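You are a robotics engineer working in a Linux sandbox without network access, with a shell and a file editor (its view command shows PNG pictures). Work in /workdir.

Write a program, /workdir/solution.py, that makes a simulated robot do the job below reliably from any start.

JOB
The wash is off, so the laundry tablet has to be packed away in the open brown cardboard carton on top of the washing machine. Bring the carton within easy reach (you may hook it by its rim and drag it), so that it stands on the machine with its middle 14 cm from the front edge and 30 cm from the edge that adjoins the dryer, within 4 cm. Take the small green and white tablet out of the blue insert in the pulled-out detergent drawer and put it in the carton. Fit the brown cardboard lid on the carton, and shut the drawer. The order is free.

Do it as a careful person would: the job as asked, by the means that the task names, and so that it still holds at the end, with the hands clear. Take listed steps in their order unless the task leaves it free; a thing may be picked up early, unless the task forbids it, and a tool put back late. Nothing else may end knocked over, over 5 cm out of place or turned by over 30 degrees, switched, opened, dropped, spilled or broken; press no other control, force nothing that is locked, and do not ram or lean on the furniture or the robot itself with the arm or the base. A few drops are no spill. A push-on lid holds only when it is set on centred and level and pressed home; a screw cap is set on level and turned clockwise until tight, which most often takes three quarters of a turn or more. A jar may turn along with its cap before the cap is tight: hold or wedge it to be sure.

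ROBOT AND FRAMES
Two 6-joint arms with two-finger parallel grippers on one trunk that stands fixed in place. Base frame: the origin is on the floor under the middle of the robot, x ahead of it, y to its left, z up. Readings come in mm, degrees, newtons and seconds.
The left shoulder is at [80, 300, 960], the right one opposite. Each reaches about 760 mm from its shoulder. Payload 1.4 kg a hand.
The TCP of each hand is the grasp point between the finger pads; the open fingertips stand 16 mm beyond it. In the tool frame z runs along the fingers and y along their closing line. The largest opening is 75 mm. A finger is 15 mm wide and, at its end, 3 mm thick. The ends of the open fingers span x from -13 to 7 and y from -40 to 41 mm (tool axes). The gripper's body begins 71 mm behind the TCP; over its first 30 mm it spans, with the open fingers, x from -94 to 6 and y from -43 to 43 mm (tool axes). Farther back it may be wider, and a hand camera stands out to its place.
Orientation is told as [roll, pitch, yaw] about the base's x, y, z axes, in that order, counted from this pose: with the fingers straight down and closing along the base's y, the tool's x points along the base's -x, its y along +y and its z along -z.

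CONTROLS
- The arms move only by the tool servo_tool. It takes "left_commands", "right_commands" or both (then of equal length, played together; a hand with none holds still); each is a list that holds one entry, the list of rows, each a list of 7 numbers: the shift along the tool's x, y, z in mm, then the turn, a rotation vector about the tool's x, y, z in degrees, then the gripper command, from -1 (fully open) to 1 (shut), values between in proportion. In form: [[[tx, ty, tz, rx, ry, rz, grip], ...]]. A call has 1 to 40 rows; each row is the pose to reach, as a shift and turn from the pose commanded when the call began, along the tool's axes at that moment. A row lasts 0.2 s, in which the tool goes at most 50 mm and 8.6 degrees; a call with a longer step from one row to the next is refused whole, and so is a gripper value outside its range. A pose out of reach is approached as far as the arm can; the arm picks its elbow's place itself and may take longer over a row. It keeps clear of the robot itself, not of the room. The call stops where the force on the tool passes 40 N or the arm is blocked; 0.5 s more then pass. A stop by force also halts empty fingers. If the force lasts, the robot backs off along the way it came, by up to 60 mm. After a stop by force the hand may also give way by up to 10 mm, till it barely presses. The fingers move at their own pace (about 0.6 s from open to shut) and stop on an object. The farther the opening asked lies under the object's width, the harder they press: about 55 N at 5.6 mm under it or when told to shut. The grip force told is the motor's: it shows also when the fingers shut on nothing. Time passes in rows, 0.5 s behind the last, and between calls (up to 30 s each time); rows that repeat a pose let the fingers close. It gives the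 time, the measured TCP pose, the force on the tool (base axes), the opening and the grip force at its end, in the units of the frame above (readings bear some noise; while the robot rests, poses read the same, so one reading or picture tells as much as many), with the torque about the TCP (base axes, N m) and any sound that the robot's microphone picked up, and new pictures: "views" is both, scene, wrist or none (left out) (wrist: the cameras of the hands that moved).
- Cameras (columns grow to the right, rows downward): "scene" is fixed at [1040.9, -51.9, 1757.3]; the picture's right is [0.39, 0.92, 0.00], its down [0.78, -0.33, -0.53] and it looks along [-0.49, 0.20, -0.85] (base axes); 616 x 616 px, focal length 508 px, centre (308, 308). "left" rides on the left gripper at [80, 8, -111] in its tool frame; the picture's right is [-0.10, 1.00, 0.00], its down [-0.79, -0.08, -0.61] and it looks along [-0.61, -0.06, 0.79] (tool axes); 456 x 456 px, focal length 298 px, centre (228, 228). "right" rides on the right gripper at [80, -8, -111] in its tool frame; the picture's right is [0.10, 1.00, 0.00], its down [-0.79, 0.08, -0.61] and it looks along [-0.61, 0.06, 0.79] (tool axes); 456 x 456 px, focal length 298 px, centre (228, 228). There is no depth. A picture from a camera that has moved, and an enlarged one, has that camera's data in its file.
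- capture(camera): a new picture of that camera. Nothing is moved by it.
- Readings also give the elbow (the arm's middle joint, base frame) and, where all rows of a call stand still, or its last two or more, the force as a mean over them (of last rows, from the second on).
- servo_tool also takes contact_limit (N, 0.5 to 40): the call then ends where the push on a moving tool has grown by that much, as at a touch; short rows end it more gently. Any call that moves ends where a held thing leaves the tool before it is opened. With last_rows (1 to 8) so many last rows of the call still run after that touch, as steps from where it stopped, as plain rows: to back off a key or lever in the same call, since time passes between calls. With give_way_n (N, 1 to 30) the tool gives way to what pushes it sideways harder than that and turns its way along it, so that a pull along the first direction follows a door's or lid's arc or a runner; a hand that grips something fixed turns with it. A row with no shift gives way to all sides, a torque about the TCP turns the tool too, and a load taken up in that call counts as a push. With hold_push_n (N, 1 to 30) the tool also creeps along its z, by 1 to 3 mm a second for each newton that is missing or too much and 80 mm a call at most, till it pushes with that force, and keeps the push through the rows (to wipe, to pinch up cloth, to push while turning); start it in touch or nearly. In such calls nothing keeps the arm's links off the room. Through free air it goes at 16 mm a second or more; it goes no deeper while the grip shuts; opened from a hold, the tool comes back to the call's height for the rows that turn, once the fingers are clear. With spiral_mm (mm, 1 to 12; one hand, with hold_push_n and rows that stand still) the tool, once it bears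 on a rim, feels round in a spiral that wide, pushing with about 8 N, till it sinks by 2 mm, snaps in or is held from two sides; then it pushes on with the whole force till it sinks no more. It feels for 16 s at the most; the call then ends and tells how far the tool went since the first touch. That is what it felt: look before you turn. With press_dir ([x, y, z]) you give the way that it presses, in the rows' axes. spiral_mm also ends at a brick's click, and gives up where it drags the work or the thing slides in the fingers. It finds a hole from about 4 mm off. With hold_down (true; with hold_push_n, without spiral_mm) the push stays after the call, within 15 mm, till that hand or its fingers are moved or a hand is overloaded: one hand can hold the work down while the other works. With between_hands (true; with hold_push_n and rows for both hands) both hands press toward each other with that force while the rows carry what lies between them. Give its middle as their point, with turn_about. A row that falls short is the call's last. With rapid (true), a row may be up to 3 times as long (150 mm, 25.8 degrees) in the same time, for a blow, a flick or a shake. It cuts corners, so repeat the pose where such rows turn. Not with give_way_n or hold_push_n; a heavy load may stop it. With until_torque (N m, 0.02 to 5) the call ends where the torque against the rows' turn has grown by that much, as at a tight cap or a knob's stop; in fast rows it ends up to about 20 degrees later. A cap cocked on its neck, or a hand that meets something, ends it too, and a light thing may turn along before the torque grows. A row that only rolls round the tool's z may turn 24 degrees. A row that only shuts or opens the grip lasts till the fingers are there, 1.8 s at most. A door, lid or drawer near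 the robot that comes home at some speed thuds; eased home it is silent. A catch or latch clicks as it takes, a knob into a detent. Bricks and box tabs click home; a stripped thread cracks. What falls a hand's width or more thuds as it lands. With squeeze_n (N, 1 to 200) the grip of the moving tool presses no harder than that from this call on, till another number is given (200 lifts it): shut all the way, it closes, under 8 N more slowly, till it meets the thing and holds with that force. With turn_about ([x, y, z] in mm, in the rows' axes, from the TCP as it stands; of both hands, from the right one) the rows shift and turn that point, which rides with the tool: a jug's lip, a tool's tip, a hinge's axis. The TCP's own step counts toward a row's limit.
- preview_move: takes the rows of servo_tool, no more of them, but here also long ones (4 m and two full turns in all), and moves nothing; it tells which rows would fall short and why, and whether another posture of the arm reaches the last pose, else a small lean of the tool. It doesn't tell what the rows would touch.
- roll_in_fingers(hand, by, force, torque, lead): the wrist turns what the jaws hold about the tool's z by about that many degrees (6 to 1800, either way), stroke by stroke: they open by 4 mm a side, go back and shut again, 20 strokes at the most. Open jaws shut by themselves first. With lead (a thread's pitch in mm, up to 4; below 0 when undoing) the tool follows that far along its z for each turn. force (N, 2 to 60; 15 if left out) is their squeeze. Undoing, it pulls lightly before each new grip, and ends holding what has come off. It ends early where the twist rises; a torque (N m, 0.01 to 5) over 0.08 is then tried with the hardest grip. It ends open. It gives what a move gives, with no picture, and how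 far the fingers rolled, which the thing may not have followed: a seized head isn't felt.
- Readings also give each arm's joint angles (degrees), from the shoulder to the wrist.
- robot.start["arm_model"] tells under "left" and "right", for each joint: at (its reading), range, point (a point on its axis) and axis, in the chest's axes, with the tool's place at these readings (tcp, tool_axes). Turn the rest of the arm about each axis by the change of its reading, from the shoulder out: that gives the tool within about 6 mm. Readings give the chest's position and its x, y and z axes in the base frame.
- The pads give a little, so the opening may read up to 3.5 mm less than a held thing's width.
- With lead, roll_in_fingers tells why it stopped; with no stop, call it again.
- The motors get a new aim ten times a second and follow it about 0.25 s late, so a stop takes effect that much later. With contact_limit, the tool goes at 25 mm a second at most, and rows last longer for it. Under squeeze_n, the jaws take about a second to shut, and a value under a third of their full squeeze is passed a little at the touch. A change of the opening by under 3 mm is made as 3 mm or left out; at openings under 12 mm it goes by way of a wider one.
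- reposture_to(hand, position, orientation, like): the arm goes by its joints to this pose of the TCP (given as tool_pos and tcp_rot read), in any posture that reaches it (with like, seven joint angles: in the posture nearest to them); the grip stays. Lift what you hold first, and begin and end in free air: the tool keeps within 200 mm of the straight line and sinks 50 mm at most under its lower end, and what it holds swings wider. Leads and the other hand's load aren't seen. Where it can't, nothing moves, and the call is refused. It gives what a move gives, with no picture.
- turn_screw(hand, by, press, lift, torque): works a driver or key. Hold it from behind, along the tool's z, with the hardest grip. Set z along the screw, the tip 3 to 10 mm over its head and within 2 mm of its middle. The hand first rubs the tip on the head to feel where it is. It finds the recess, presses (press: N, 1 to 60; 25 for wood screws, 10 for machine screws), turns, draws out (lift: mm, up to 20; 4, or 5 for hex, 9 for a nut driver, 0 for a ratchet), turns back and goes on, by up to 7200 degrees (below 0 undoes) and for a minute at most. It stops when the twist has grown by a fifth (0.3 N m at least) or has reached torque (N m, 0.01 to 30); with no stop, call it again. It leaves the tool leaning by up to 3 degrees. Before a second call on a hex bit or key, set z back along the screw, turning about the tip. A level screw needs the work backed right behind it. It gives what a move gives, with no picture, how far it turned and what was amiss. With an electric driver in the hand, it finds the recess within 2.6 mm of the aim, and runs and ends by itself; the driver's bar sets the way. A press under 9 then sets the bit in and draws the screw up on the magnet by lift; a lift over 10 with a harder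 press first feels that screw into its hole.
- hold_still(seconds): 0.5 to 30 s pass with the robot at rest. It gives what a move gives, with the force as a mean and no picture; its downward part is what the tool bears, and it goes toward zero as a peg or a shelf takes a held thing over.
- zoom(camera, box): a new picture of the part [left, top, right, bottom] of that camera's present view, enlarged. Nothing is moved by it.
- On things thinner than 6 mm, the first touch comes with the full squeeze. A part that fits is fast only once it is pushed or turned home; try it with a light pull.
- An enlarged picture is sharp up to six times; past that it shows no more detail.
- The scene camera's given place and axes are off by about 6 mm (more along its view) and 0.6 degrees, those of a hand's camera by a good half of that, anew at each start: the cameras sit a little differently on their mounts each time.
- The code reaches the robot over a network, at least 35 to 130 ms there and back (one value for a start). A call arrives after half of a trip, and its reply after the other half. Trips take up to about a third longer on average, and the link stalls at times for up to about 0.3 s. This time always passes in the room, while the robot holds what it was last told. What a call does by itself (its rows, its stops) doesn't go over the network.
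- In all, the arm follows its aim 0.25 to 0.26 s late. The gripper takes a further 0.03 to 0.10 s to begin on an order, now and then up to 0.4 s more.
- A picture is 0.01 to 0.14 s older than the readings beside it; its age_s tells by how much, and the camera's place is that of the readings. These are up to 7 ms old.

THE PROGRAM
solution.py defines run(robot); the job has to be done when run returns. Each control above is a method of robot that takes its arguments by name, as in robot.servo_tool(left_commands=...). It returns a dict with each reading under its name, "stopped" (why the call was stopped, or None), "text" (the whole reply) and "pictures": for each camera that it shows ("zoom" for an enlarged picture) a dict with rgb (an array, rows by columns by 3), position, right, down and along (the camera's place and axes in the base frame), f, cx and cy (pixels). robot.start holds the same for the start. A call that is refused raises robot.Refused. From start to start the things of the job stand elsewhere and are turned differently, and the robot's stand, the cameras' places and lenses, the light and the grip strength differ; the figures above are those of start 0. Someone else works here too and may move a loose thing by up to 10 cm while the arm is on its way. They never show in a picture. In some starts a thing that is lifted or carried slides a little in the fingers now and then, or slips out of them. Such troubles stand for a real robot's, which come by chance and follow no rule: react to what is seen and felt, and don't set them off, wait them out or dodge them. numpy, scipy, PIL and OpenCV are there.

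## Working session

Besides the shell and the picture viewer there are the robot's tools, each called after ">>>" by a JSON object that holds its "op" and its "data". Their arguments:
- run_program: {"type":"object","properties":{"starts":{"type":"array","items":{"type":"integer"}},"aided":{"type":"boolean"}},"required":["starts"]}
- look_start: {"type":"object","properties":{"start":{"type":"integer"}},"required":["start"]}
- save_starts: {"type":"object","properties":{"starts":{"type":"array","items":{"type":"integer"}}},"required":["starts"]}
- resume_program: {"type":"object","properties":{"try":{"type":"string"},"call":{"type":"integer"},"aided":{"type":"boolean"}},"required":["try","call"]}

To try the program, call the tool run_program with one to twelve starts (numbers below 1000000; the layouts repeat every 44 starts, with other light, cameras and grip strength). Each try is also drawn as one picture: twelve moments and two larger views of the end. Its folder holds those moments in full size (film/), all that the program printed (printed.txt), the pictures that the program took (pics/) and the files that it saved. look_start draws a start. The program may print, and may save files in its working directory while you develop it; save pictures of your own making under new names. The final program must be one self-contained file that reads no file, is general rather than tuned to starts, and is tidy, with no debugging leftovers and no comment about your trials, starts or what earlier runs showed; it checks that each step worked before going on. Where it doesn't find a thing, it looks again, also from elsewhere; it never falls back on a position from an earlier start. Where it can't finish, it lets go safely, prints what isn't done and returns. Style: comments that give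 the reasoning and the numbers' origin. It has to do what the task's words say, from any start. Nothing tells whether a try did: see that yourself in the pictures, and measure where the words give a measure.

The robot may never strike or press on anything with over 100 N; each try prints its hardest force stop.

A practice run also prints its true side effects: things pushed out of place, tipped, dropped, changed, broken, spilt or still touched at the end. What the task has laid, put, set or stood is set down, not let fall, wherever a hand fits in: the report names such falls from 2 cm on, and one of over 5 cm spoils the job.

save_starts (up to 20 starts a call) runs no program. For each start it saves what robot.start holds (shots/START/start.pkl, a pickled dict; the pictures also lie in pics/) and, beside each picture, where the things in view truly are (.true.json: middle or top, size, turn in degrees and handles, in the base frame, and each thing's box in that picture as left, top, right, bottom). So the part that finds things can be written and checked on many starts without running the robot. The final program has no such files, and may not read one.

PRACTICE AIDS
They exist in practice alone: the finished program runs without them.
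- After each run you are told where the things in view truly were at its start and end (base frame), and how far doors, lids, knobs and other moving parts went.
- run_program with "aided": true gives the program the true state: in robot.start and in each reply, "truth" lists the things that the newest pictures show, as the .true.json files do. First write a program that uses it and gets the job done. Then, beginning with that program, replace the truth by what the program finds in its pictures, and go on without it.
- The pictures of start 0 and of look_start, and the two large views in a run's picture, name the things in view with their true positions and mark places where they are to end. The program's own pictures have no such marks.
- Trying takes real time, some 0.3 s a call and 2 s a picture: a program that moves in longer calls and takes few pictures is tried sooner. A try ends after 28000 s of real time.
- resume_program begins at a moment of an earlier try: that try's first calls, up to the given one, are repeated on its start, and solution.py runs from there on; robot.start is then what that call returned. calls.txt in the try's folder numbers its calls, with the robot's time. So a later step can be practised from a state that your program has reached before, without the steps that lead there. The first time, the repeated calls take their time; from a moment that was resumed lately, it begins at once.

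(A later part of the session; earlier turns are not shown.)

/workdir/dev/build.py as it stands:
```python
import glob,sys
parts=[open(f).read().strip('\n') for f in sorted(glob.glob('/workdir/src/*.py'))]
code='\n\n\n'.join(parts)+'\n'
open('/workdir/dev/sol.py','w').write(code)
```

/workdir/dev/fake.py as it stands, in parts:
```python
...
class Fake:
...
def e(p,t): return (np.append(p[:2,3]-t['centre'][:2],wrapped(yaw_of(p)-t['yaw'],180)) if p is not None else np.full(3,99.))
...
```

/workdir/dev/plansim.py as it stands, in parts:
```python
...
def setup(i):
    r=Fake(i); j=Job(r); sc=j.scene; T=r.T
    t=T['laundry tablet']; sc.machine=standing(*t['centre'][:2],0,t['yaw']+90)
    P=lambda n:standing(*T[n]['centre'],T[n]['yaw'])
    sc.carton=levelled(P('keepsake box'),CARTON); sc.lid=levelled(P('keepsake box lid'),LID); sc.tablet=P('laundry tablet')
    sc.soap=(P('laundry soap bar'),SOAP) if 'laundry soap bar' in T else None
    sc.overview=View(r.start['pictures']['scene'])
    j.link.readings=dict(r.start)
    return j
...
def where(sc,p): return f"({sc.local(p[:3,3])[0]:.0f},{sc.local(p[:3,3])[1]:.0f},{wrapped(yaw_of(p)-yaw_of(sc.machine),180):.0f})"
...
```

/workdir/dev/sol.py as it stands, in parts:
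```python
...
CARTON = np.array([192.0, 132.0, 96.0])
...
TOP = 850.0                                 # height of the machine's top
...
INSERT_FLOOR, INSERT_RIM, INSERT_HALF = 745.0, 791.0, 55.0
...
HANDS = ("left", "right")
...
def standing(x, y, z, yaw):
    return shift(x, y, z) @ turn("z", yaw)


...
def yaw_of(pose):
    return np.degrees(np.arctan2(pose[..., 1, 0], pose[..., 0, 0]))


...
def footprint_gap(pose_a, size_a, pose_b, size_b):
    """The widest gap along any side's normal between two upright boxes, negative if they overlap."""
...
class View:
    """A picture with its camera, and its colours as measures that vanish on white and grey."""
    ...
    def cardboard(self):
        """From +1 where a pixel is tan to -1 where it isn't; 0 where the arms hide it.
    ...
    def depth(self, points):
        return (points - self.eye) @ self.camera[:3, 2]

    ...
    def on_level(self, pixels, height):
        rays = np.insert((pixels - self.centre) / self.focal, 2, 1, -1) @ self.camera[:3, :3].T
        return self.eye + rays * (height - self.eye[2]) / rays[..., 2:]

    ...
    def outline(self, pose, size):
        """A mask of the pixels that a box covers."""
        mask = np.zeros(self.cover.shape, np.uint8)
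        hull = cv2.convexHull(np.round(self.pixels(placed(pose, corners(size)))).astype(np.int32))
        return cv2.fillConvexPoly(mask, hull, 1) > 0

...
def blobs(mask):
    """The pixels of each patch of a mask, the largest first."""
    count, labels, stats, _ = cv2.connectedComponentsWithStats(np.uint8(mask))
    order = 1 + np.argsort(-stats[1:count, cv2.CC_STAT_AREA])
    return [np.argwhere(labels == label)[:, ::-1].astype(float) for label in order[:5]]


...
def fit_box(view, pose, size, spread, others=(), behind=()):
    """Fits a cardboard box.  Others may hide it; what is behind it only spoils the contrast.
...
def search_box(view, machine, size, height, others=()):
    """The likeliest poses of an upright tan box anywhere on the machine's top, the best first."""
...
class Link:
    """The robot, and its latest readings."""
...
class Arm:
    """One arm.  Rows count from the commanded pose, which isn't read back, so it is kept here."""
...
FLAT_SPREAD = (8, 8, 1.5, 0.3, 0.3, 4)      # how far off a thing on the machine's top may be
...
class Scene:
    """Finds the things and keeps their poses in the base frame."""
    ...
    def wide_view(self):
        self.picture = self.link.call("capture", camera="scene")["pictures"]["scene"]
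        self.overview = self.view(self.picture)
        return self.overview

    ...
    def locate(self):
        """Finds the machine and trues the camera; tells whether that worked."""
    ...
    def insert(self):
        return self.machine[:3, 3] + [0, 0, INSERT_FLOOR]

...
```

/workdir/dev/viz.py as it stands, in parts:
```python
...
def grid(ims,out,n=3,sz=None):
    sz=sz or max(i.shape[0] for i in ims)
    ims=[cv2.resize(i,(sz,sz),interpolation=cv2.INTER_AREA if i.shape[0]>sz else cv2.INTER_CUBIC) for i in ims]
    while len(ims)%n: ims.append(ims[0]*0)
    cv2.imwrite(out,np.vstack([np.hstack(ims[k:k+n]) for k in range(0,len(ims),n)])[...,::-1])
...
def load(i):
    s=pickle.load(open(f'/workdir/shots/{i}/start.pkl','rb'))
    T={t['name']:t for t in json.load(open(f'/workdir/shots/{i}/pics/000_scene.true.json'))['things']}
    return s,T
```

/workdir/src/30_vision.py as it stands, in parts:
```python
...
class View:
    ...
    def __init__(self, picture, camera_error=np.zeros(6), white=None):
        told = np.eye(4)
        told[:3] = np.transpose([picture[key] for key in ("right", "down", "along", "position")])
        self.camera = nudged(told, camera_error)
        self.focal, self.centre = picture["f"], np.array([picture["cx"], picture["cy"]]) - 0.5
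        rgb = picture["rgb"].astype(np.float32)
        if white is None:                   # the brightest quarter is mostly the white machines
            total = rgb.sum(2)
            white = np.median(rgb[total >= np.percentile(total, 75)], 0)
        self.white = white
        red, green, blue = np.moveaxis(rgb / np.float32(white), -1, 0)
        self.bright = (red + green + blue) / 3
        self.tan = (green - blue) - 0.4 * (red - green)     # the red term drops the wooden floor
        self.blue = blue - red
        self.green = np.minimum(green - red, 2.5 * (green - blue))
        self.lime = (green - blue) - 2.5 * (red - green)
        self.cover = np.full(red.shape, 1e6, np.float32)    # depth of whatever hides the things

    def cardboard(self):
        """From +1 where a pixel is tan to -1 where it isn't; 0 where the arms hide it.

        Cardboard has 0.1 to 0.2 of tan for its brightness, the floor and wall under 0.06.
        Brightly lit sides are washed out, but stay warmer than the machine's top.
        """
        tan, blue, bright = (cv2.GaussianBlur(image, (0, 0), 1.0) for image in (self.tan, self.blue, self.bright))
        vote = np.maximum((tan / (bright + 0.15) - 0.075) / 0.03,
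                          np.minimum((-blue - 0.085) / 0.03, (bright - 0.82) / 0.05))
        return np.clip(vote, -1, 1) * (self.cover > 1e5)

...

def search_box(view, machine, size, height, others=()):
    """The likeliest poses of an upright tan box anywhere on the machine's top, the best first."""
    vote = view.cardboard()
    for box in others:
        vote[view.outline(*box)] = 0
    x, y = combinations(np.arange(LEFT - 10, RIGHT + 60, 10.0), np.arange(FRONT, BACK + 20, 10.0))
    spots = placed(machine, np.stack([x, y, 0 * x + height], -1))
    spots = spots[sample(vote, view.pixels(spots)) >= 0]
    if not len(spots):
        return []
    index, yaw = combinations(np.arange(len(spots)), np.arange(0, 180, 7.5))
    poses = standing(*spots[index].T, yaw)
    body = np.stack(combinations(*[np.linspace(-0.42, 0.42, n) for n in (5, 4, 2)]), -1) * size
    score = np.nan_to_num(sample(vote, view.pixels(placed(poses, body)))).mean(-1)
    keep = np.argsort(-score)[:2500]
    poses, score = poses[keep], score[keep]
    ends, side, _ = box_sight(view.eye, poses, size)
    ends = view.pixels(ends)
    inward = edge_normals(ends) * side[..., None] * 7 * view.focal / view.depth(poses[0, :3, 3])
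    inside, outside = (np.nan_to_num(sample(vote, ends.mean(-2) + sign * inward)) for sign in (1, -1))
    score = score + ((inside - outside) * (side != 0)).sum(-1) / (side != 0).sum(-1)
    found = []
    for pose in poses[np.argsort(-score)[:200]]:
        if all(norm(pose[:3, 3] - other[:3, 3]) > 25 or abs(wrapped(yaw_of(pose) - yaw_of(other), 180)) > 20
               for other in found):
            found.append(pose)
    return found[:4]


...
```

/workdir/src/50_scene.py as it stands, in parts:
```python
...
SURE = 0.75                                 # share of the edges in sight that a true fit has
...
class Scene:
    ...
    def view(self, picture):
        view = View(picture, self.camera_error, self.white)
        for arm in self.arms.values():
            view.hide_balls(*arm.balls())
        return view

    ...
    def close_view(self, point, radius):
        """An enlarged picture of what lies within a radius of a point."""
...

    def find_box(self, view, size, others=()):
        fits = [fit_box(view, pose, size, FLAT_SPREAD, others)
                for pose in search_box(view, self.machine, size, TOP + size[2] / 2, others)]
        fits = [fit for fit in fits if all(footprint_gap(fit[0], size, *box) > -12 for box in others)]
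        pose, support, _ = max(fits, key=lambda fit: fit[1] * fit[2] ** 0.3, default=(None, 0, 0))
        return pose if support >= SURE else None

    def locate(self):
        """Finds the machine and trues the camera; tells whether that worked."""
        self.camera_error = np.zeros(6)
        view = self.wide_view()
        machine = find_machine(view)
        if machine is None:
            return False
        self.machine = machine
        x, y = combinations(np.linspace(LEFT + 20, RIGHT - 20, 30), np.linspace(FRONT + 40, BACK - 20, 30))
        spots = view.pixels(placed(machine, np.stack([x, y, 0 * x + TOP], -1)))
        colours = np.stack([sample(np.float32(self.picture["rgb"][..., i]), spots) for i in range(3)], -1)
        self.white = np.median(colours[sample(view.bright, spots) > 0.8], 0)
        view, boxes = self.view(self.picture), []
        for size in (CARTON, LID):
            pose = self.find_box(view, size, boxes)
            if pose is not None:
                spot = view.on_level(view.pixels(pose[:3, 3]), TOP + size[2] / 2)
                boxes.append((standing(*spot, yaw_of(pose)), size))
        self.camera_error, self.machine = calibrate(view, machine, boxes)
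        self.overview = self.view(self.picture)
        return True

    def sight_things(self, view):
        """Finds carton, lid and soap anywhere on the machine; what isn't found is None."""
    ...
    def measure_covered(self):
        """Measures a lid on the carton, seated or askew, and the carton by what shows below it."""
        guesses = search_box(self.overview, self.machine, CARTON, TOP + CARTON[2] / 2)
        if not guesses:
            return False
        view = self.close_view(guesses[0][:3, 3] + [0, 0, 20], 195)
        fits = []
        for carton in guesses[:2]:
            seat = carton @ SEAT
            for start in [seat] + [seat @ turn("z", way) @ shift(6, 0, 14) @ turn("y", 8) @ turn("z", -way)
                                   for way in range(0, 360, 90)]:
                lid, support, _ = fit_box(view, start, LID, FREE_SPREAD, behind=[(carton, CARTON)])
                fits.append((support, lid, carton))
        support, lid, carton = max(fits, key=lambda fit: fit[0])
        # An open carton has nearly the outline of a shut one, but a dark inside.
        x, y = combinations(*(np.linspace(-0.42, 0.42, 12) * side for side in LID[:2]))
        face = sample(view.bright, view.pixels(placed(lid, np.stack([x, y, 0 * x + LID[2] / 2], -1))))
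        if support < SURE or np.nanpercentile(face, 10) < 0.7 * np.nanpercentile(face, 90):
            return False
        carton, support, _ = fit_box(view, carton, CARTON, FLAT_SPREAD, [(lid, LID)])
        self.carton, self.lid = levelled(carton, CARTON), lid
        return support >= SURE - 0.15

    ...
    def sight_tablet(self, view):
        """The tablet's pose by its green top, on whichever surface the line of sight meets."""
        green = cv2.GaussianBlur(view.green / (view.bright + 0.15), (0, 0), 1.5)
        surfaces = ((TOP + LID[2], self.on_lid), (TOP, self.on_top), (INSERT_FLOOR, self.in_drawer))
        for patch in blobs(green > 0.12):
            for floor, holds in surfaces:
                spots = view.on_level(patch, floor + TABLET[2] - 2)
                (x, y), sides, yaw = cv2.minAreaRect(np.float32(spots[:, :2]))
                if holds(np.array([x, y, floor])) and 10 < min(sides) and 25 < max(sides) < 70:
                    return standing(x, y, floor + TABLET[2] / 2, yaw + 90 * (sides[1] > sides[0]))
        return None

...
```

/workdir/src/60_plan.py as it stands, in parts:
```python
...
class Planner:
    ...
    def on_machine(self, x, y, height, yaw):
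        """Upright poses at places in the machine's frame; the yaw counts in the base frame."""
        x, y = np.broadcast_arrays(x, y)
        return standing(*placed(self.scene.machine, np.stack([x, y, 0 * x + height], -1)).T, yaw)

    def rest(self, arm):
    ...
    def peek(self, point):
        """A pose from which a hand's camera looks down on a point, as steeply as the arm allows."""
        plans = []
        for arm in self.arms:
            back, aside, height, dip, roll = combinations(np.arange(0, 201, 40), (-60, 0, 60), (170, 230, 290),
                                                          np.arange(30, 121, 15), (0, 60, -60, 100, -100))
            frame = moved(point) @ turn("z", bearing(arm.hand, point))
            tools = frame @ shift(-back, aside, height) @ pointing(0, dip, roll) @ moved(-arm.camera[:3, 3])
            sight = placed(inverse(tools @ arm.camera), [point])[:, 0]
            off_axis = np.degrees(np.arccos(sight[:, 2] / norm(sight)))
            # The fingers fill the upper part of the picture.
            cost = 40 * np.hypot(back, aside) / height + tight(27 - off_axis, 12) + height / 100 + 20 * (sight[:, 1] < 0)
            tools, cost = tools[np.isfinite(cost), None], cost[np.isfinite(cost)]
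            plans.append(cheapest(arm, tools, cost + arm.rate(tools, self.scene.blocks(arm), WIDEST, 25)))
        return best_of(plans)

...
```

```bash
cd /workdir && cut -c1-200 runs/012_start4/printed.txt | head -9; awk '($1>=158 && $1<=182) || ($1>=212 && $1<=243)' runs/012_start4/trace.txt | sed 's/tablet ([^)]*)//' | cut -c1-250
```

```text
[10] C(209,382,-65) L(-8,463,83) carton[-1.9, 1.1, 0.0, 0.3] lid[0.4, 0.3, 0.5, -0.2] tablet[0.1, -0.1, 0.0, -0.4] -> drag_carton left c2 dip45 to (83,206,85) 1s
[28] C(93,204,86) L(-8,463,83) carton[0.4, -0.4, 0.0, -0.0] lid[-0.2, 0.6, 0.5, -0.3] tablet[0.2, 0.0, 0.0, -0.9] -> pack_tablet left c14 dip64 0s
Setback: the tablet isn't where it was
[38] C(93,204,86) L(-8,463,83) carton[0.4, -0.4, 0.0, -0.0] lid[-0.2, 0.6, 0.5, -0.3] tablet[0.1, -0.0, 0.0, -0.4] -> pack_tablet left c14 dip64 0s
Setback: the tablet isn't where it was
[47] C(93,204,86) L(-8,463,83) carton[0.5, -0.4, 0.0, -0.0] lid[-0.2, 0.6, 0.5, -0.3] tablet[0.1, -0.1, 0.0, -0.5] -> pack_tablet left c14 dip64 0s
Setback: the tablet isn't where it was
[56] C(93,204,86) L(-8,463,83) carton[0.4, -0.4, 0.0, -0.1] lid[-0.3, 0.6, 0.5, -0.3] tablet[0.3, -0.0, 0.0, -1.2] -> pack_tablet left c14 dip64 0s
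Setback: the tablet isn't where it was
158 put_lid_on.reach.settle.glide.play r x1 t232.8 [621.5, 126.8, 1018.0] [-71.7, -1.2, 114.8] F[11.5, 12.0, 0.0] gap 24.2 17.4   lid ([690.0, 186.0, 986.0], -94.0, 18)
159 put_lid_on.reach.settle.glide.play r x1 t233.7 [621.8, 125.7, 1018.4] [-71.3, -1.2, 114.5] F[7.0, 8.3, -1.7] gap 24.2 17.4   lid ([690.0, 184.0, 985.0], -94.0, 19)
160 put_lid_on.reach.settle.glide.play r x1 t234.7 [621.2, 126.0, 1023.8] [-71.7, -1.3, 114.6] F[3.8, 4.5, -1.5] gap 24.2 17.5   lid ([690.0, 185.0, 992.0], -94.0, 18)
161 put_lid_on.measure.close_view  lid ([690.0, 185.0, 993.0], -94.0, 18)
162 put_lid_on.reach.glide.play r x2 t236.4 [614.7, 124.7, 1016.3] [-72.7, -0.6, 116.3] F[10.1, 8.1, -0.4] gap 24.2 18.5   carton ([675.0, 173.0, 898.0], -95.0, 0)  lid ([683.0, 184.0, 986.0], -93.0, 17)
163 put_lid_on.reach.settle.glide.play r x1 t237.3 [615.8, 122.7, 1014.2] [-72.4, -0.2, 116.3] F[7.7, 7.8, -0.3] gap 24.2 17.3   lid ([683.0, 183.0, 983.0], -93.0, 18)
164 put_lid_on.reach.settle.glide.play r x1 t238.1 [615.6, 122.4, 1011.9] [-71.9, -0.1, 116.3] F[-1.3, -1.3, -0.2] gap 24.2 17.6    lid ([683.0, 182.0, 981.0], -93.0, 18)
165 put_lid_on.reach.glide.play r x4 t239.6 [615.1, 121.4, 1000.4] [-71.9, -0.2, 116.4] F[1.5, 2.6, 1.6] gap 24.2 17.8   carton ([674.0, 173.0, 898.0], -95.0, 0) lid ([682.0, 181.0, 970.0], -93.0, 18)
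166 put_lid_on.reach.settle.glide.play r x2 t240.6 [616.0, 121.7, 995.6] [-72.5, -0.4, 116.4] F[-3.6, -2.9, 1.0] gap 24.2 17.9   lid ([683.0, 182.0, 967.0], -93.0, 18)
167 put_lid_on.reach.settle.glide.play r x1 t241.4 [616.8, 122.7, 993.3] [-72.8, -0.5, 116.5] F[-6.9, -5.6, -0.1] gap 24.2 17.7   lid ([684.0, 183.0, 965.0], -93.0, 17)
168 put_lid_on.reach.settle.glide.play r x1 t242.3 [616.8, 123.0, 992.9] [-72.9, -0.5, 116.5] F[-1.1, -1.3, 1.8] gap 24.2 17.7  
169 put_lid_on.reach.glide.play r x3 t243.5 [606.5, 114.7, 989.2] [-73.7, -1.0, 116.5] F[7.1, 5.3, 0.5] gap 24.2 17.6   carton ([666.0, 164.0, 898.0], -94.0, 0)  lid ([675.0, 174.0, 963.0], -93.0, 16)
170 put_lid_on.reach.settle.glide.play r x1 t244.4 [603.8, 113.2, 991.3] [-73.1, -0.6, 116.5] F[8.9, 8.2, 0.1] gap 24.2 17.7   carton ([664.0, 162.0, 898.0], -94.0, 0)  lid ([673.0, 171.0, 964.0], -93.0, 16)
171 put_lid_on.reach.settle.glide.play r x1 t245.3 [602.4, 113.0, 992.0] [-72.6, -0.5, 116.5] F[9.8, 8.7, 0.7] gap 24.4 18.1    lid ([672.0, 170.0, 965.0], -93.0, 17)
172 put_lid_on.reach.settle.glide.play r x1 t246.2 [602.6, 110.7, 991.3] [-72.5, -0.4, 116.4] F[5.6, 4.7, 1.2] gap 24.4 17.8   carton ([663.0, 161.0, 898.0], -94.0, 0)  lid ([671.0, 170.0, 965.0], -93.0, 17)
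173 put_lid_on.reach.glide.play r x4 t247.7 [594.2, 106.2, 983.2] [-74.1, -4.9, 115.7] F[7.0, 6.3, 2.7] gap 24.4 18.6   carton ([660.0, 157.0, 898.0], -95.0, 0)  lid ([665.0, 164.0, 963.0], -94.0, 13)
174 put_lid_on.reach.settle.glide.play r x2 t248.7 [595.0, 105.7, 983.8] [-74.1, -6.7, 115.1] F[0.2, 0.6, 2.0] gap 24.4 19.0   lid ([666.0, 164.0, 965.0], -94.0, 13)
175 put_lid_on.reach.settle.glide.play r x1 t249.6 [595.8, 106.3, 986.3] [-73.2, -7.9, 114.7] F[-0.2, -0.4, 2.4] gap 24.4 19.4   lid ([667.0, 165.0, 967.0], -94.0, 14)
176 put_lid_on.reach.settle.glide.play r x1 t250.4 [596.3, 106.1, 986.8] [-72.9, -8.0, 114.6] F[-3.5, -3.8, 2.9] gap 24.4 19.3  
177 put_lid_on.carrying.glide.play r x40 t259.0 [607.2, 110.9, 1141.8] [-79.1, -4.3, 115.1] F[0.7, 0.9, -1.7] gap 24.6 19.5   carton ([659.0, 157.0, 898.0], -94.0, 0)  lid ([680.0, 172.0, 1127.0], -94.0, 8)
178 put_lid_on.carrying.glide.play r x23 t264.3 [379.6, 168.6, 881.8] [-80.6, -2.9, 111.9] F[-1.8, -4.0, 4.0] gap 24.6 20.1   lid ([456.0, 219.0, 873.0], -97.0, 6)
179 put_lid_on.carrying.grip.play r x1 t265.6 [378.5, 166.6, 872.2] [-78.8, -0.8, 111.9] F[-1.0, -3.3, 3.0] gap 61.6 0.1   lid ([453.0, 217.0, 862.0], -97.0, 0)
180 put_lid_on.carrying.glide.play r x5 t267.2 [336.2, 150.1, 858.1] [-76.2, 1.8, 113.1] F[2.2, 5.3, -4.2] gap 61.6 0.0  
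181 stand_back.travel.play r x26 t273.1 [302.8, -301.6, 1011.5] [-0.2, -14.5, 0.5] F[0.6, 1.2, -1.0] gap 61.6 0.1  
182 survey.wide_view 
212 put_lid_on.reach.settle.glide.play r x1 t319.8 [624.4, 102.5, 1027.8] [-71.5, -1.4, 115.8] F[0.5, 1.0, 0.7] gap 24.2 17.8   lid ([695.0, 188.0, 994.0], -93.0, 18)
213 put_lid_on.measure.close_view 
214 put_lid_on.reach.glide.play r x2 t321.1 [624.5, 99.5, 1005.7] [-71.2, -0.5, 116.4] F[4.7, 5.2, 0.0] gap 24.2 17.7   lid ([694.0, 185.0, 970.0], -92.0, 18)
215 put_lid_on.reach.settle.glide.play r x2 t322.2 [625.6, 96.1, 1012.1] [-72.0, -0.4, 116.6] F[3.8, 3.1, -1.4] gap 24.2 17.3   lid ([695.0, 182.0, 977.0], -92.0, 17)
216 put_lid_on.reach.settle.glide.play r x1 t323.1 [624.7, 95.9, 1018.0] [-72.4, -0.5, 116.6] F[3.0, 2.9, -2.3] gap 24.2 17.8   lid ([695.0, 182.0, 984.0], -92.0, 17)
217 put_lid_on.reach.glide.play r x3 t324.5 [623.7, 94.6, 1007.4] [-72.8, -0.5, 116.4] F[6.9, 6.1, 0.2] gap 24.2 17.6   lid ([695.0, 180.0, 975.0], -92.0, 16)
218 put_lid_on.reach.settle.glide.play r x1 t325.4 [623.8, 96.1, 1009.1] [-73.7, -0.8, 116.5] F[0.7, 1.6, 1.3] gap 24.2 18.4   lid ([696.0, 181.0, 979.0], -93.0, 15)
219 put_lid_on.reach.settle.glide.play r x1 t326.3 [624.5, 95.2, 1002.4] [-73.1, -0.6, 116.5] F[-5.7, -4.0, 0.6] gap 24.2 17.3   lid ([695.0, 181.0, 972.0], -92.0, 16)
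220 put_lid_on.reach.settle.glide.play r x1 t327.1 [624.1, 97.6, 996.2] [-72.6, -0.4, 116.6] F[-5.2, -4.9, 0.1] gap 24.2 17.2   lid ([696.0, 181.0, 964.0], -92.0, 16)
221 put_lid_on.reach.glide.play r x3 t328.4 [614.8, 88.0, 995.3] [-73.4, -0.8, 116.6] F[5.8, 5.5, -0.4] gap 24.2 17.6   carton ([680.0, 170.0, 898.0], -94.0, 0)  lid ([687.0, 173.0, 965.0], -93.0, 16)
222 put_lid_on.reach.settle.glide.play r x1 t329.7 [611.6, 86.2, 997.6] [-72.8, -0.6, 116.6] F[4.9, 5.2, -0.7] gap 24.2 17.9   carton ([677.0, 168.0, 898.0], -94.0, 0)  lid ([683.0, 170.0, 966.0], -92.0, 16)
223 put_lid_on.reach.glide.play r x4 t331.2 [599.2, 76.9, 980.1] [-73.9, -7.9, 114.9] F[5.4, 6.3, -0.8] gap 24.2 18.2   carton ([669.0, 162.0, 898.0], -94.0, 0)  lid ([673.0, 161.0, 957.0], -94.0, 16)
224 put_lid_on.reach.settle.glide.play r x1 t332.2 [598.8, 77.5, 978.0] [-73.9, -8.3, 114.9] F[-0.8, -1.4, 0.2] gap 24.2 17.3   carton ([668.0, 162.0, 898.0], -94.0, 0)  lid ([673.0, 161.0, 956.0], -94.0, 16)
225 put_lid_on.reach.settle.glide.play r x1 t333.1 [599.8, 76.5, 978.1] [-73.9, -8.3, 114.9] F[-1.3, -0.6, -0.4] gap 24.2 17.6  
226 put_lid_on.reach.settle.glide.play r x1 t333.9 [599.0, 77.1, 978.0] [-73.9, -8.3, 114.9] F[0.8, 0.2, -0.2] gap 24.2 17.6  
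227 put_lid_on.grip.play r x1 t335.2 [597.3, 76.3, 972.0] [-72.4, -8.0, 114.9] F[-2.9, -2.6, 0.7] gap 34.2 0.5   lid ([672.0, 161.0, 951.0], -94.0, 13)
228 put_lid_on.glide.play r x8 t337.4 [571.3, 58.2, 960.4] [-71.6, -7.7, 115.2] F[7.2, 6.0, -2.3] gap 34.2 0.0   carton ([658.0, 151.0, 898.0], -95.0, 0)  lid ([663.0, 149.0, 947.0], -95.0, 10)
229 put_lid_on.glide.play r x3 t338.7 [536.1, 34.5, 957.7] [-70.5, -7.4, 115.2] F[3.3, 2.7, 0.2] gap 34.2 0.1  
230 stand_back.travel.play r x18 t342.9 [302.5, -299.4, 1012.7] [-0.1, -14.4, 0.3] F[0.3, 1.8, -0.5] gap 34.2 0.1  
231 survey.wide_view 
232 survey.measure_covered.close_view 
233 rub_lid.pressing.visit.grip.play l x1 t347.5 [271.0, 298.4, 1089.1] [-0.1, -35.4, 0.2] F[1.9, 0.0, 1.6] gap 0.0 0.0  
234 rub_lid.pressing.visit.travel.play l x14 t351.0 [628.6, 154.3, 1010.3] [38.1, -0.3, -104.4] F[-8.6, 3.4, -4.7] gap 0.0 0.0  
235 rub_lid.pressing.lid_stands_still.lid_now.measure.close_view 
236 rub_lid.pressing.reach.glide.play l x3 t352.4 [633.7, 152.2, 996.7] [38.4, -0.1, -104.7] F[-0.7, -0.5, 1.8] gap 0.0 0.0  
237 rub_lid.pressing.reach.settle.glide.play l x1 t353.2 [631.8, 153.6, 982.9] [37.4, 0.0, -104.6] F[-6.2, 2.1, -2.4] gap 0.0 0.0  
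238 rub_lid.pressing.reach.settle.glide.play l x1 t354.0 [632.8, 153.5, 991.1] [37.9, 0.0, -104.6] F[-3.9, 0.9, -2.5] gap 0.0 0.0  
239 rub_lid.pressing.glide.play l x4 t355.5 [640.1, 151.1, 977.9] [40.8, 0.4, -104.5] F[7.2, -2.7, 3.8] gap 0.0 0.0   lid ([664.0, 149.0, 947.0], -95.0, 10)
240 rub_lid.glide.play l x9 t357.9 [618.2, 155.5, 981.5] [41.8, 0.7, -104.6] F[8.3, -2.1, 3.4] gap 0.0 0.0   lid ([663.0, 149.0, 947.0], -95.0, 10)
241 rub_lid.pressing.glide.play l x1 t358.8 [617.9, 158.0, 980.9] [41.4, 0.7, -104.4] F[-8.6, 3.9, -1.2] gap 0.0 0.0  
242 rub_lid.pressing.visit.glide.play l x3 t360.1 [610.0, 159.4, 1013.3] [38.6, 0.8, -104.6] F[-7.6, 3.1, -3.2] gap 0.0 0.1   lid ([662.0, 149.0, 947.0], -95.0, 10)
243 stand_back.travel.play l x14 t363.5 [274.4, 300.9, 1090.2] [0.3, -35.7, -0.7] F[1.1, -0.1, 2.0] gap 0.0 0.0  
```

```bash
cd /workdir && grep -n "hand_view" runs/012_start4/trace.txt | cut -c1-40; tail -8 runs/012_start1/trace.txt | cut -c1-80; python3 - <<'E'
import sys,pickle,re
sys.path.insert(0,'dev')
import viz
def pic(run,k): return list(pickle.load(open(f'runs/{run}/log.pkl','rb'))[k-1][2]['pictures'].values())[0]['rgb']
def calls(run,w): return [int(l.split()[0]) for l in open(f'runs/{run}/trace.txt') if w in l]
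h=calls('012_start4','hand_view')
ims=[pic('012_start4',h[0]),pic('012_start4',h[-1]),pic('012_start3',calls('012_start3','survey.wide')[0]),pic('012_start1',calls('012_start1','measure_covered')[-1])]
viz.grid(ims,'/tmp/p.png',n=2,sz=560)
E
```

```text
33:33 pack_tablet.hand_view 
42:42 pack_tablet.hand_view 
51:51 pack_tablet.hand_view 
60:60 pack_tablet.hand_view 
68:68 pack_tablet.hand_view 
433 survey.wide_view 
434 survey.measure_covered.close_view 
435 stand_back.travel.play l x6 t562.3 [204.8, 352.6, 1141.3] [0.2, -54.5, 20.0]
436 stand_back.travel.play r x8 t564.5 [98.7, -507.0, 1084.0] [-0.4, -34.3, -79.
437 survey.wide_view 
438 survey.measure_covered.close_view 
439 travel.play l x13 t568.4 [160.7, 217.9, 923.6] [-0.4, 9.4, -39.6] F[0.6, 1.6
440 travel.play r x5 t570.1 [19.8, -537.6, 1015.0] [0.1, -15.1, -99.8] F[1.3, 1.
```

View /tmp/p.png

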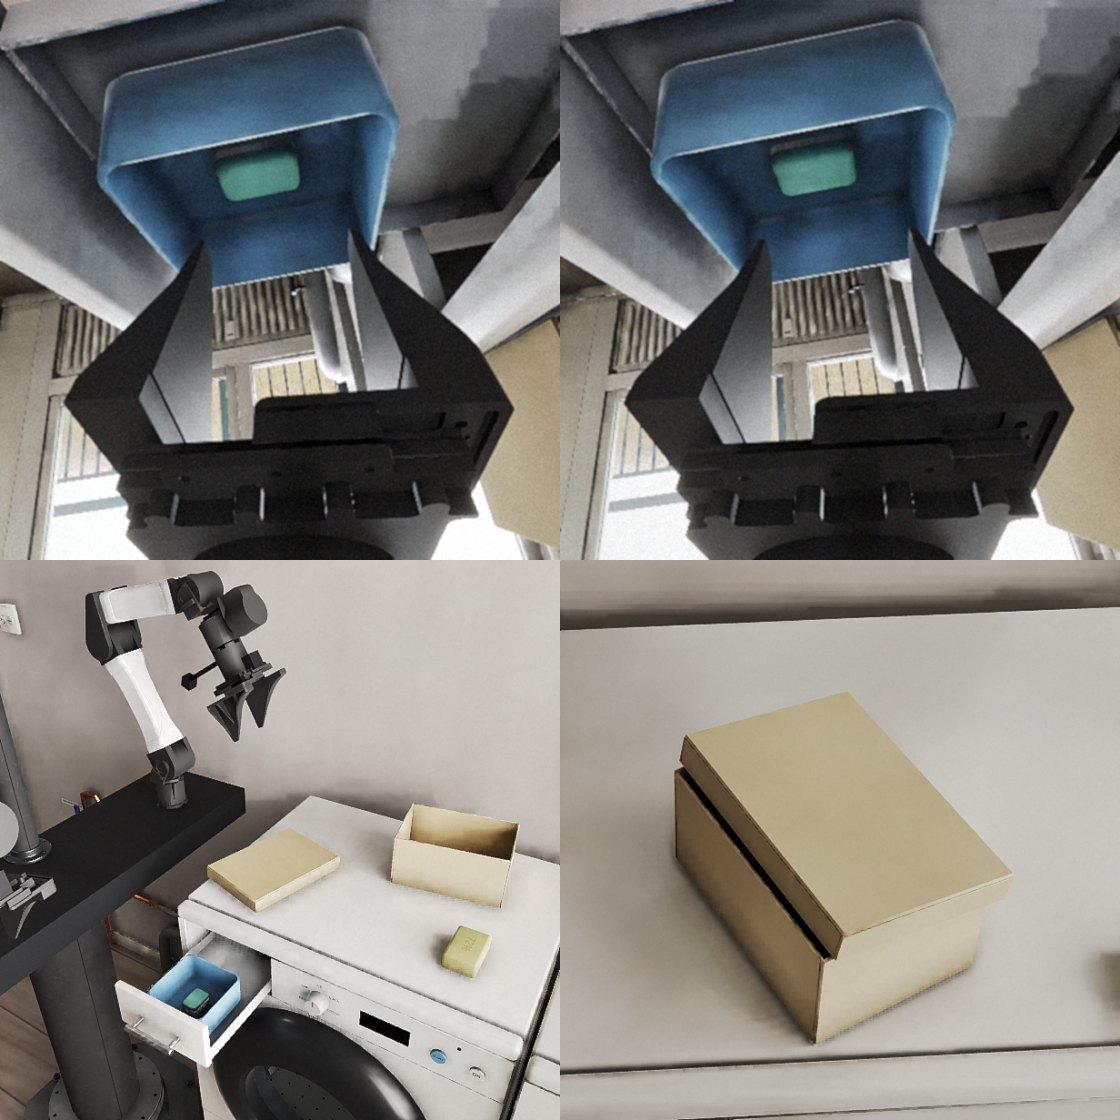

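```bash
cd /workdir && cat > dev/rl.py <<'E'
"helpers to replay run logs"
import sys,pickle,glob,re
sys.path.insert(0,'/workdir/dev')
from sol import *
import viz
np.set_printoptions(linewidth=200,suppress=True,precision=2)
class Run:
    def __init__(s,name):
        s.d='/workdir/runs/'+name; s.log=pickle.load(open(s.d+'/log.pkl','rb')); s.lines=open(s.d+'/trace.txt').read().split('\n')
    def calls(s,w): return [int(l.split()[0]) for l in s.lines if w in l]
    def pic(s,k): return list(s.log[k-1][2]['pictures'].values())[0]
    def truth(s,k):
        T={}
        for n,_,r in s.log[:k]:
            for t in r.get('truth') or []: T[t['name']]=t
        return T
    def scene(s,k,upto=None):
        "a scene whose robot replays the log from call k on; the machine is located as in the run"
        run=s
        class R:
            class Refused(Exception): pass
            n=k-1
            def capture(r,camera): r.n+=1; return run.log[r.n-1][2]
            def zoom(r,camera,box): r.n+=1; return run.log[r.n-1][2]
        def readings(k): return next(r for n,_,r in s.log[:k][::-1] if 'left_tool_pos' in r and n=='servo_tool')
        r=R(); r.start=dict(readings(k)); r.start['pictures']=viz.load(0)[0]['pictures']
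        l=Link(r); sc=Scene(l,{h:Arm(l,h) for h in HANDS})
        c=s.calls('locate.wide')[-1]; r.n=c-1; l.readings=readings(c); sc.locate()
        r.n=k-1; l.readings=readings(k)
        return sc
E
cd dev && OMP_NUM_THREADS=1 python3 - <<'E'
from rl import *
r=Run('012_start4')
for k in (33,42,68):
    v=View(r.pic(k)); g=cv2.GaussianBlur(v.green/(v.bright+0.15),(0,0),1.5)
    print(k,v.white,g.max())
    for p in blobs(g>0.12)[:3]:
        spots=v.on_level(p,INSERT_FLOOR+16); print('  ',len(p),p.mean(0),cv2.minAreaRect(np.float32(spots[:,:2])))
r=Run('012_start3'); sc=r.scene(7); v=sc.wide_view(); T=r.truth(7)
print(sc.camera_error,sc.white,T['keepsake box']['centre'],T['keepsake box']['yaw'])
for p in search_box(v,sc.machine,CARTON,TOP+48):
    q,s,sh=fit_box(v,p,CARTON,FLAT_SPREAD); print(p[:2,3],yaw_of(p),q[:3,3],yaw_of(q),s,sh)
t=T['keepsake box']; print(fit_box(v,standing(*t['centre'],t['yaw']),CARTON,FLAT_SPREAD)[1:])
im=r.pic(7)['rgb']; vote=v.cardboard()
viz.grid([im[230:430,400:600],np.repeat(np.uint8((vote+1)*127)[...,None],3,2)[230:430,400:600],np.repeat(np.uint8(np.clip(v.tan*900+60,0,255))[...,None],3,2)[230:430,400:600]],'/tmp/p.png',n=3,sz=450)
E
```

```text
33 [176. 171. 165.] 0.18276301
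   225 [187.8 148.8] ((509.02435302734375, -83.36396789550781), (7.983572483062744, 20.186641693115234), 81.41474151611328)
   220 [230.32 145.49] ((510.559326171875, -55.99992752075195), (11.498169898986816, 16.896690368652344), 65.18997955322266)
   84 [203.55 143.64] ((506.705078125, -72.68687438964844), (6.6861443519592285, 12.408906936645508), 81.04022216796875)
42 [182. 178. 173.] 0.17167853
   303 [188.45 147.95] ((509.035400390625, -81.82591247558594), (19.14051055908203, 10.055289268493652), 1.3624577522277832)
   148 [222.47 145.24] ((508.1506652832031, -61.248252868652344), (14.995837211608887, 8.849270820617676), 4.51479434967041)
   90 [236.06 140.26] ((505.762451171875, -52.45848083496094), (4.353303909301758, 15.802620887756348), 86.48513793945312)
68 [175. 172. 167.] 0.16764124
   770 [207.19 140.17] ((507.1556091308594, -69.93753051757812), (37.19931411743164, 20.048128128051758), 89.15784454345703)
   31 [186.74 152.65] ((515.69482421875, -84.89053344726562), (3.613701105117798, 5.2629923820495605), 45.87468338012695)
   14 [221.43 129.86] ((498.8627624511719, -60.449153900146484), (2.9560739994049072, 1.6033281087875366), 82.42025756835938)
[ 6.2  -5.63 -0.87 -0.37  0.52  0.27] [215.97 209.51 195.77] [672.0, 358.0, 898.0] 8.0
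[370.5  208.07] 75.0 [367.92 203.3  897.95] 73.1195547941307 0.30562371726263315 1.0
[400.43 158.03] 157.5 [402.21 156.85 896.85] 157.92901511149577 0.2473992946665855 1.0
[640.92 497.68] 14.999999999999998 [640.07 498.1  897.84] 19.716745941353143 0.317312796358786 1.0
[640.76 387.68] 105.00000000000001 [635.94 384.88 898.09] 98.48126439127138 0.502431058846858 1.0
(np.float64(0.9962203008132207), np.float64(1.0))
```

View /tmp/p.png

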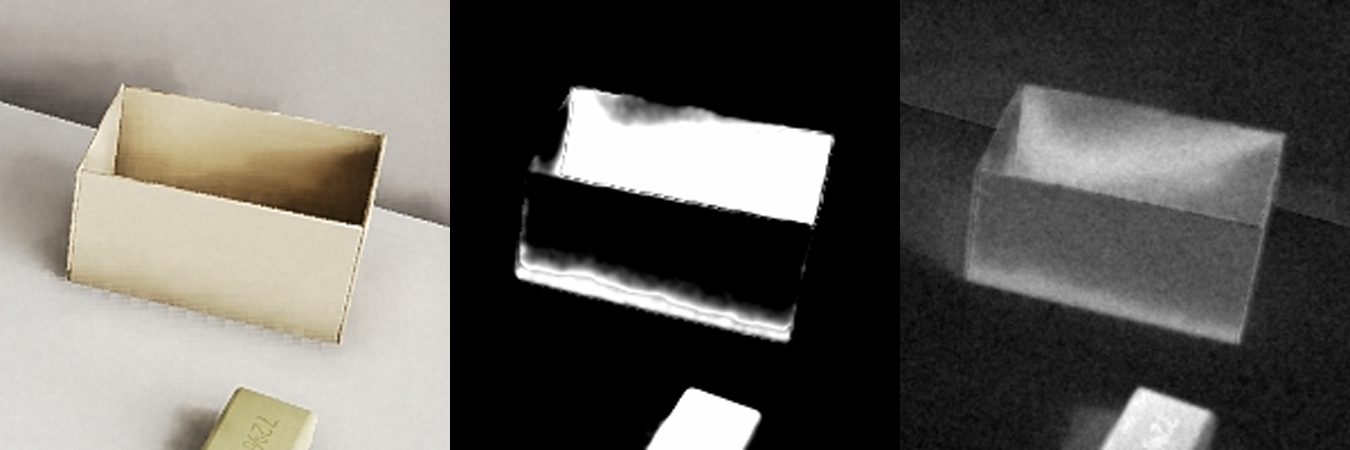

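```bash
cd /workdir/dev && cat viz.py | head -30; cat > t4.py <<'E'
from rl import *
import json
rows=[]
def meas(v,rgb,k):
    red,green,blue=np.moveaxis(rgb.astype(np.float32)/np.float32(v.white),-1,0)
    return cv2.GaussianBlur(np.minimum(green-red,2.5*(green-blue)+k*(green-red))/(v.bright+0.15),(0,0),1.5)
pics=[]
for i in range(60):
    st,T=viz.load(i); t=T['laundry tablet']
    for cam,p in st['pictures'].items(): pics.append((f'{i}{cam}',p,standing(*t['centre'],t['yaw'])))
for d in sorted(glob.glob('/workdir/runs/01[0-2]*')):
    r=Run(d.split('/')[-1])
    for k in r.calls('hand_view'):
        t=r.truth(k)['laundry tablet']; pics.append((d[-10:]+str(k),r.pic(k),standing(*t['centre'],t['yaw'])))
for k in (0,0.6,1.0):
    a=[];b=[]
    for n,p,t in pics:
        v=View(p); g=meas(v,p['rgb'],k)
        m=v.outline(t,TABLET+[70,70,40]) if v.depth(t[:3,3])>60 else np.zeros(g.shape,bool)
        if m.sum()>300 and (g[m]>0.08).sum()>40:
            x=g[m]; a.append((np.percentile(x[x>0.5*x.max()],40),n))
        o=cv2.erode(np.where(m,0,g).astype(np.float32),np.ones((4,4))); b.append((o.max(),n))
    print(k,len(a),[(round(float(x),2),n) for x,n in sorted(a)[:8]],np.median([x for x,_ in a]),[(round(float(x),2),n) for x,n in sorted(b)[-6:]])
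E
OMP_NUM_THREADS=1 python3 t4.py
```

```text
import numpy as np, cv2, pickle
from kin import *
def proj(c,P):
    d=np.asarray(P,float)-c['position']; z=d@c['along']
    return np.stack([c['cx']+c['f']*(d@c['right'])/z,c['cy']+c['f']*(d@c['down'])/z],-1),z
def box_edges(cen,size,yaw):
    s=np.array(size)/2; R=rz(yaw); E=[]
    for ax in range(3):
        for a in(-1,1):
            for b in(-1,1):
                v=np.zeros(3); v[(ax+1)%3]=a; v[(ax+2)%3]=b; u=np.zeros(3); u[ax]=1
                E.append([cen+R@((v-u)*s),cen+R@((v+u)*s)])
    return E
def draw(im,c,E,col=(255,0,0),sc=1):
    for a,b in E:
        P=np.linspace(a,b,20); uv,z=proj(c,P); uv=uv[z>20]
        if len(uv)>1: cv2.polylines(im,[np.round((uv*sc-0.5)*16).clip(-1e6,1e6).astype(np.int32)],False,col,1,cv2.LINE_AA,4)
def truth_overlay(c,truth):
    im=c['rgb'].copy()
    for t in truth:
        if 'size' in t and 'centre' in t: draw(im,c,box_edges(np.array(t['centre']),t['size'],t['yaw']))
    return im
def grid(ims,out,n=3,sz=None):
    sz=sz or max(i.shape[0] for i in ims)
    ims=[cv2.resize(i,(sz,sz),interpolation=cv2.INTER_AREA if i.shape[0]>sz else cv2.INTER_CUBIC) for i in ims]
    while len(ims)%n: ims.append(ims[0]*0)
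    cv2.imwrite(out,np.vstack([np.hstack(ims[k:k+n]) for k in range(0,len(ims),n)])[...,::-1])
import json
def load(i):
    s=pickle.load(open(f'/workdir/shots/{i}/start.pkl','rb'))
0 85 [(0.07, '19scene'), (0.08, '40right'), (0.09, '57right'), (0.1, '12scene'), (0.1, '38right'), (0.11, '26right'), (0.11, '4right'), (0.11, '012_start433')] 0.20533928 [(0.06, '33scene'), (0.07, '24scene'), (0.07, '41scene'), (0.09, '28scene'), (0.13, '30scene'), (0.14, '11scene')]
0.6 88 [(0.2, '46right'), (0.23, '2right'), (0.27, '28scene'), (0.28, '012_start563'), (0.28, '19scene'), (0.3, '56scene'), (0.3, '24scene'), (0.3, '26right')] 0.33704385 [(0.19, '28scene'), (0.22, '56scene'), (0.22, '33scene'), (0.25, '11scene'), (0.26, '41scene'), (0.3, '30scene')]
1.0 89 [(0.25, '39right'), (0.27, '012_start563'), (0.3, '56scene'), (0.31, '55scene'), (0.31, '2right'), (0.31, '0scene'), (0.31, '5scene'), (0.31, '33scene')] 0.34503895 [(0.29, '33scene'), (0.3, '32scene'), (0.31, '56scene'), (0.32, '11scene'), (0.33, '30scene'), (0.33, '41scene')]
```

```bash
cd /workdir && python3 - <<'E'
def sub(f,a,b,n=1):
    s=open(f).read(); assert s.count(a)>=1,(f,a); open(f,'w').write(s.replace(a,b,n))
f='src/30_vision.py'
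sub(f,"self.green = np.minimum(green - red, 2.5 * (green - blue))","self.green = np.minimum(green - red, 2.5 * (green - blue) + 0.6 * (green - red))")
sub(f,'''    def cardboard(self):''','''    def cardboard(self, strict):''')
sub(f,'''        Brightly lit sides are washed out, but stay warmer than the machine's top.
''','''        Brightly lit sides are washed out, but stay warmer than the machine's top; with strict
        under 1 paler ones count too.
''')
sub(f,'''(-blue - 0.085) / 0.03''','''(-blue / strict - 0.085) / 0.03''')
sub(f,'''def search_box(view, machine, size, height, others=()):''','''def search_box(view, machine, size, others=(), strict=1.0):''')
sub(f,"vote = view.cardboard()","vote = view.cardboard(strict)")
sub(f,"0 * x + height], -1))\n    spots = spots[","0 * x + TOP + size[2] / 2], -1))\n    spots = spots[")
f='src/50_scene.py'
s=open(f).read()
a=s.index('    def find_box'); b=s.index('    def locate')
s=s[:a]+'''    def find_box(self, view, size, others=()):
        """A box that stands on the machine beside the others, or None."""
        for strict in (1.0, 0.6, 0.35):
            fits = [fit_box(view, pose, size, FLAT_SPREAD, others)
                    for pose in search_box(view, self.machine, size, others, strict)]
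            fits = [fit for fit in fits if all(footprint_gap(fit[0], size, *box) > -12 for box in others)]
            pose, support, _ = max(fits, key=lambda fit: fit[1] * fit[2] ** 0.3, default=(None, 0, 0))
            if support >= SURE:
                return pose
        return None

'''+s[b:]
s=s.replace("blobs(green > 0.12)","blobs(green > 0.17)")
s=s.replace("search_box(self.overview, self.machine, CARTON, TOP + CARTON[2] / 2)","search_box(self.overview, self.machine, CARTON)")
open(f,'w').write(s)
sub('src/60_plan.py',"The fingers fill the upper part","The fingers fill the lower part")
sub('src/60_plan.py',"(sight[:, 1] < 0)","(sight[:, 1] > 0)")
E
python3 dev/build.py; cd dev; cat > t5.py <<'E'
from fake import *
import sys
for i in range(int(sys.argv[1]),60,2):
    r=Fake(i); l=Link(r); arms={h:Arm(l,h) for h in HANDS}; sc=Scene(l,arms); T=r.T
    assert sc.locate(); sc.sight_things(sc.overview)
    tab=sc.sight_tablet(sc.close_view(sc.insert,100)); t0=sc.sight_tablet(sc.overview)
    E=[e(sc.carton,T['keepsake box']),e(sc.lid,T['keepsake box lid']),e(tab,T['laundry tablet']),e(t0,T['laundry tablet'])]
    if max(np.abs(x).max() for x in E)>8: print(i,*[x.round() for x in E])
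    for st in (1,.6,.35):
        t=T['keepsake box']; ok=any(np.abs(e(p,t)).max()<22 for p in search_box(sc.overview,sc.machine,CARTON,(),st))
        if not ok: print('  ',i,'strict',st,'misses')
E
export OMP_NUM_THREADS=1; python3 t5.py 0 > /tmp/a & python3 t5.py 1 > /tmp/b; wait; cat /tmp/a /tmp/b
```

```text
   12 strict 1 misses
58 [-5. -8.  0.] [-3. -4. -0.] [-2. -1.  0.] [-3. -1.  4.]
   3 strict 1 misses
49 [ -3. -12.  -2.] [ -2. -10.   0.] [-2. -5. -2.] [-2. -4.  0.]
```

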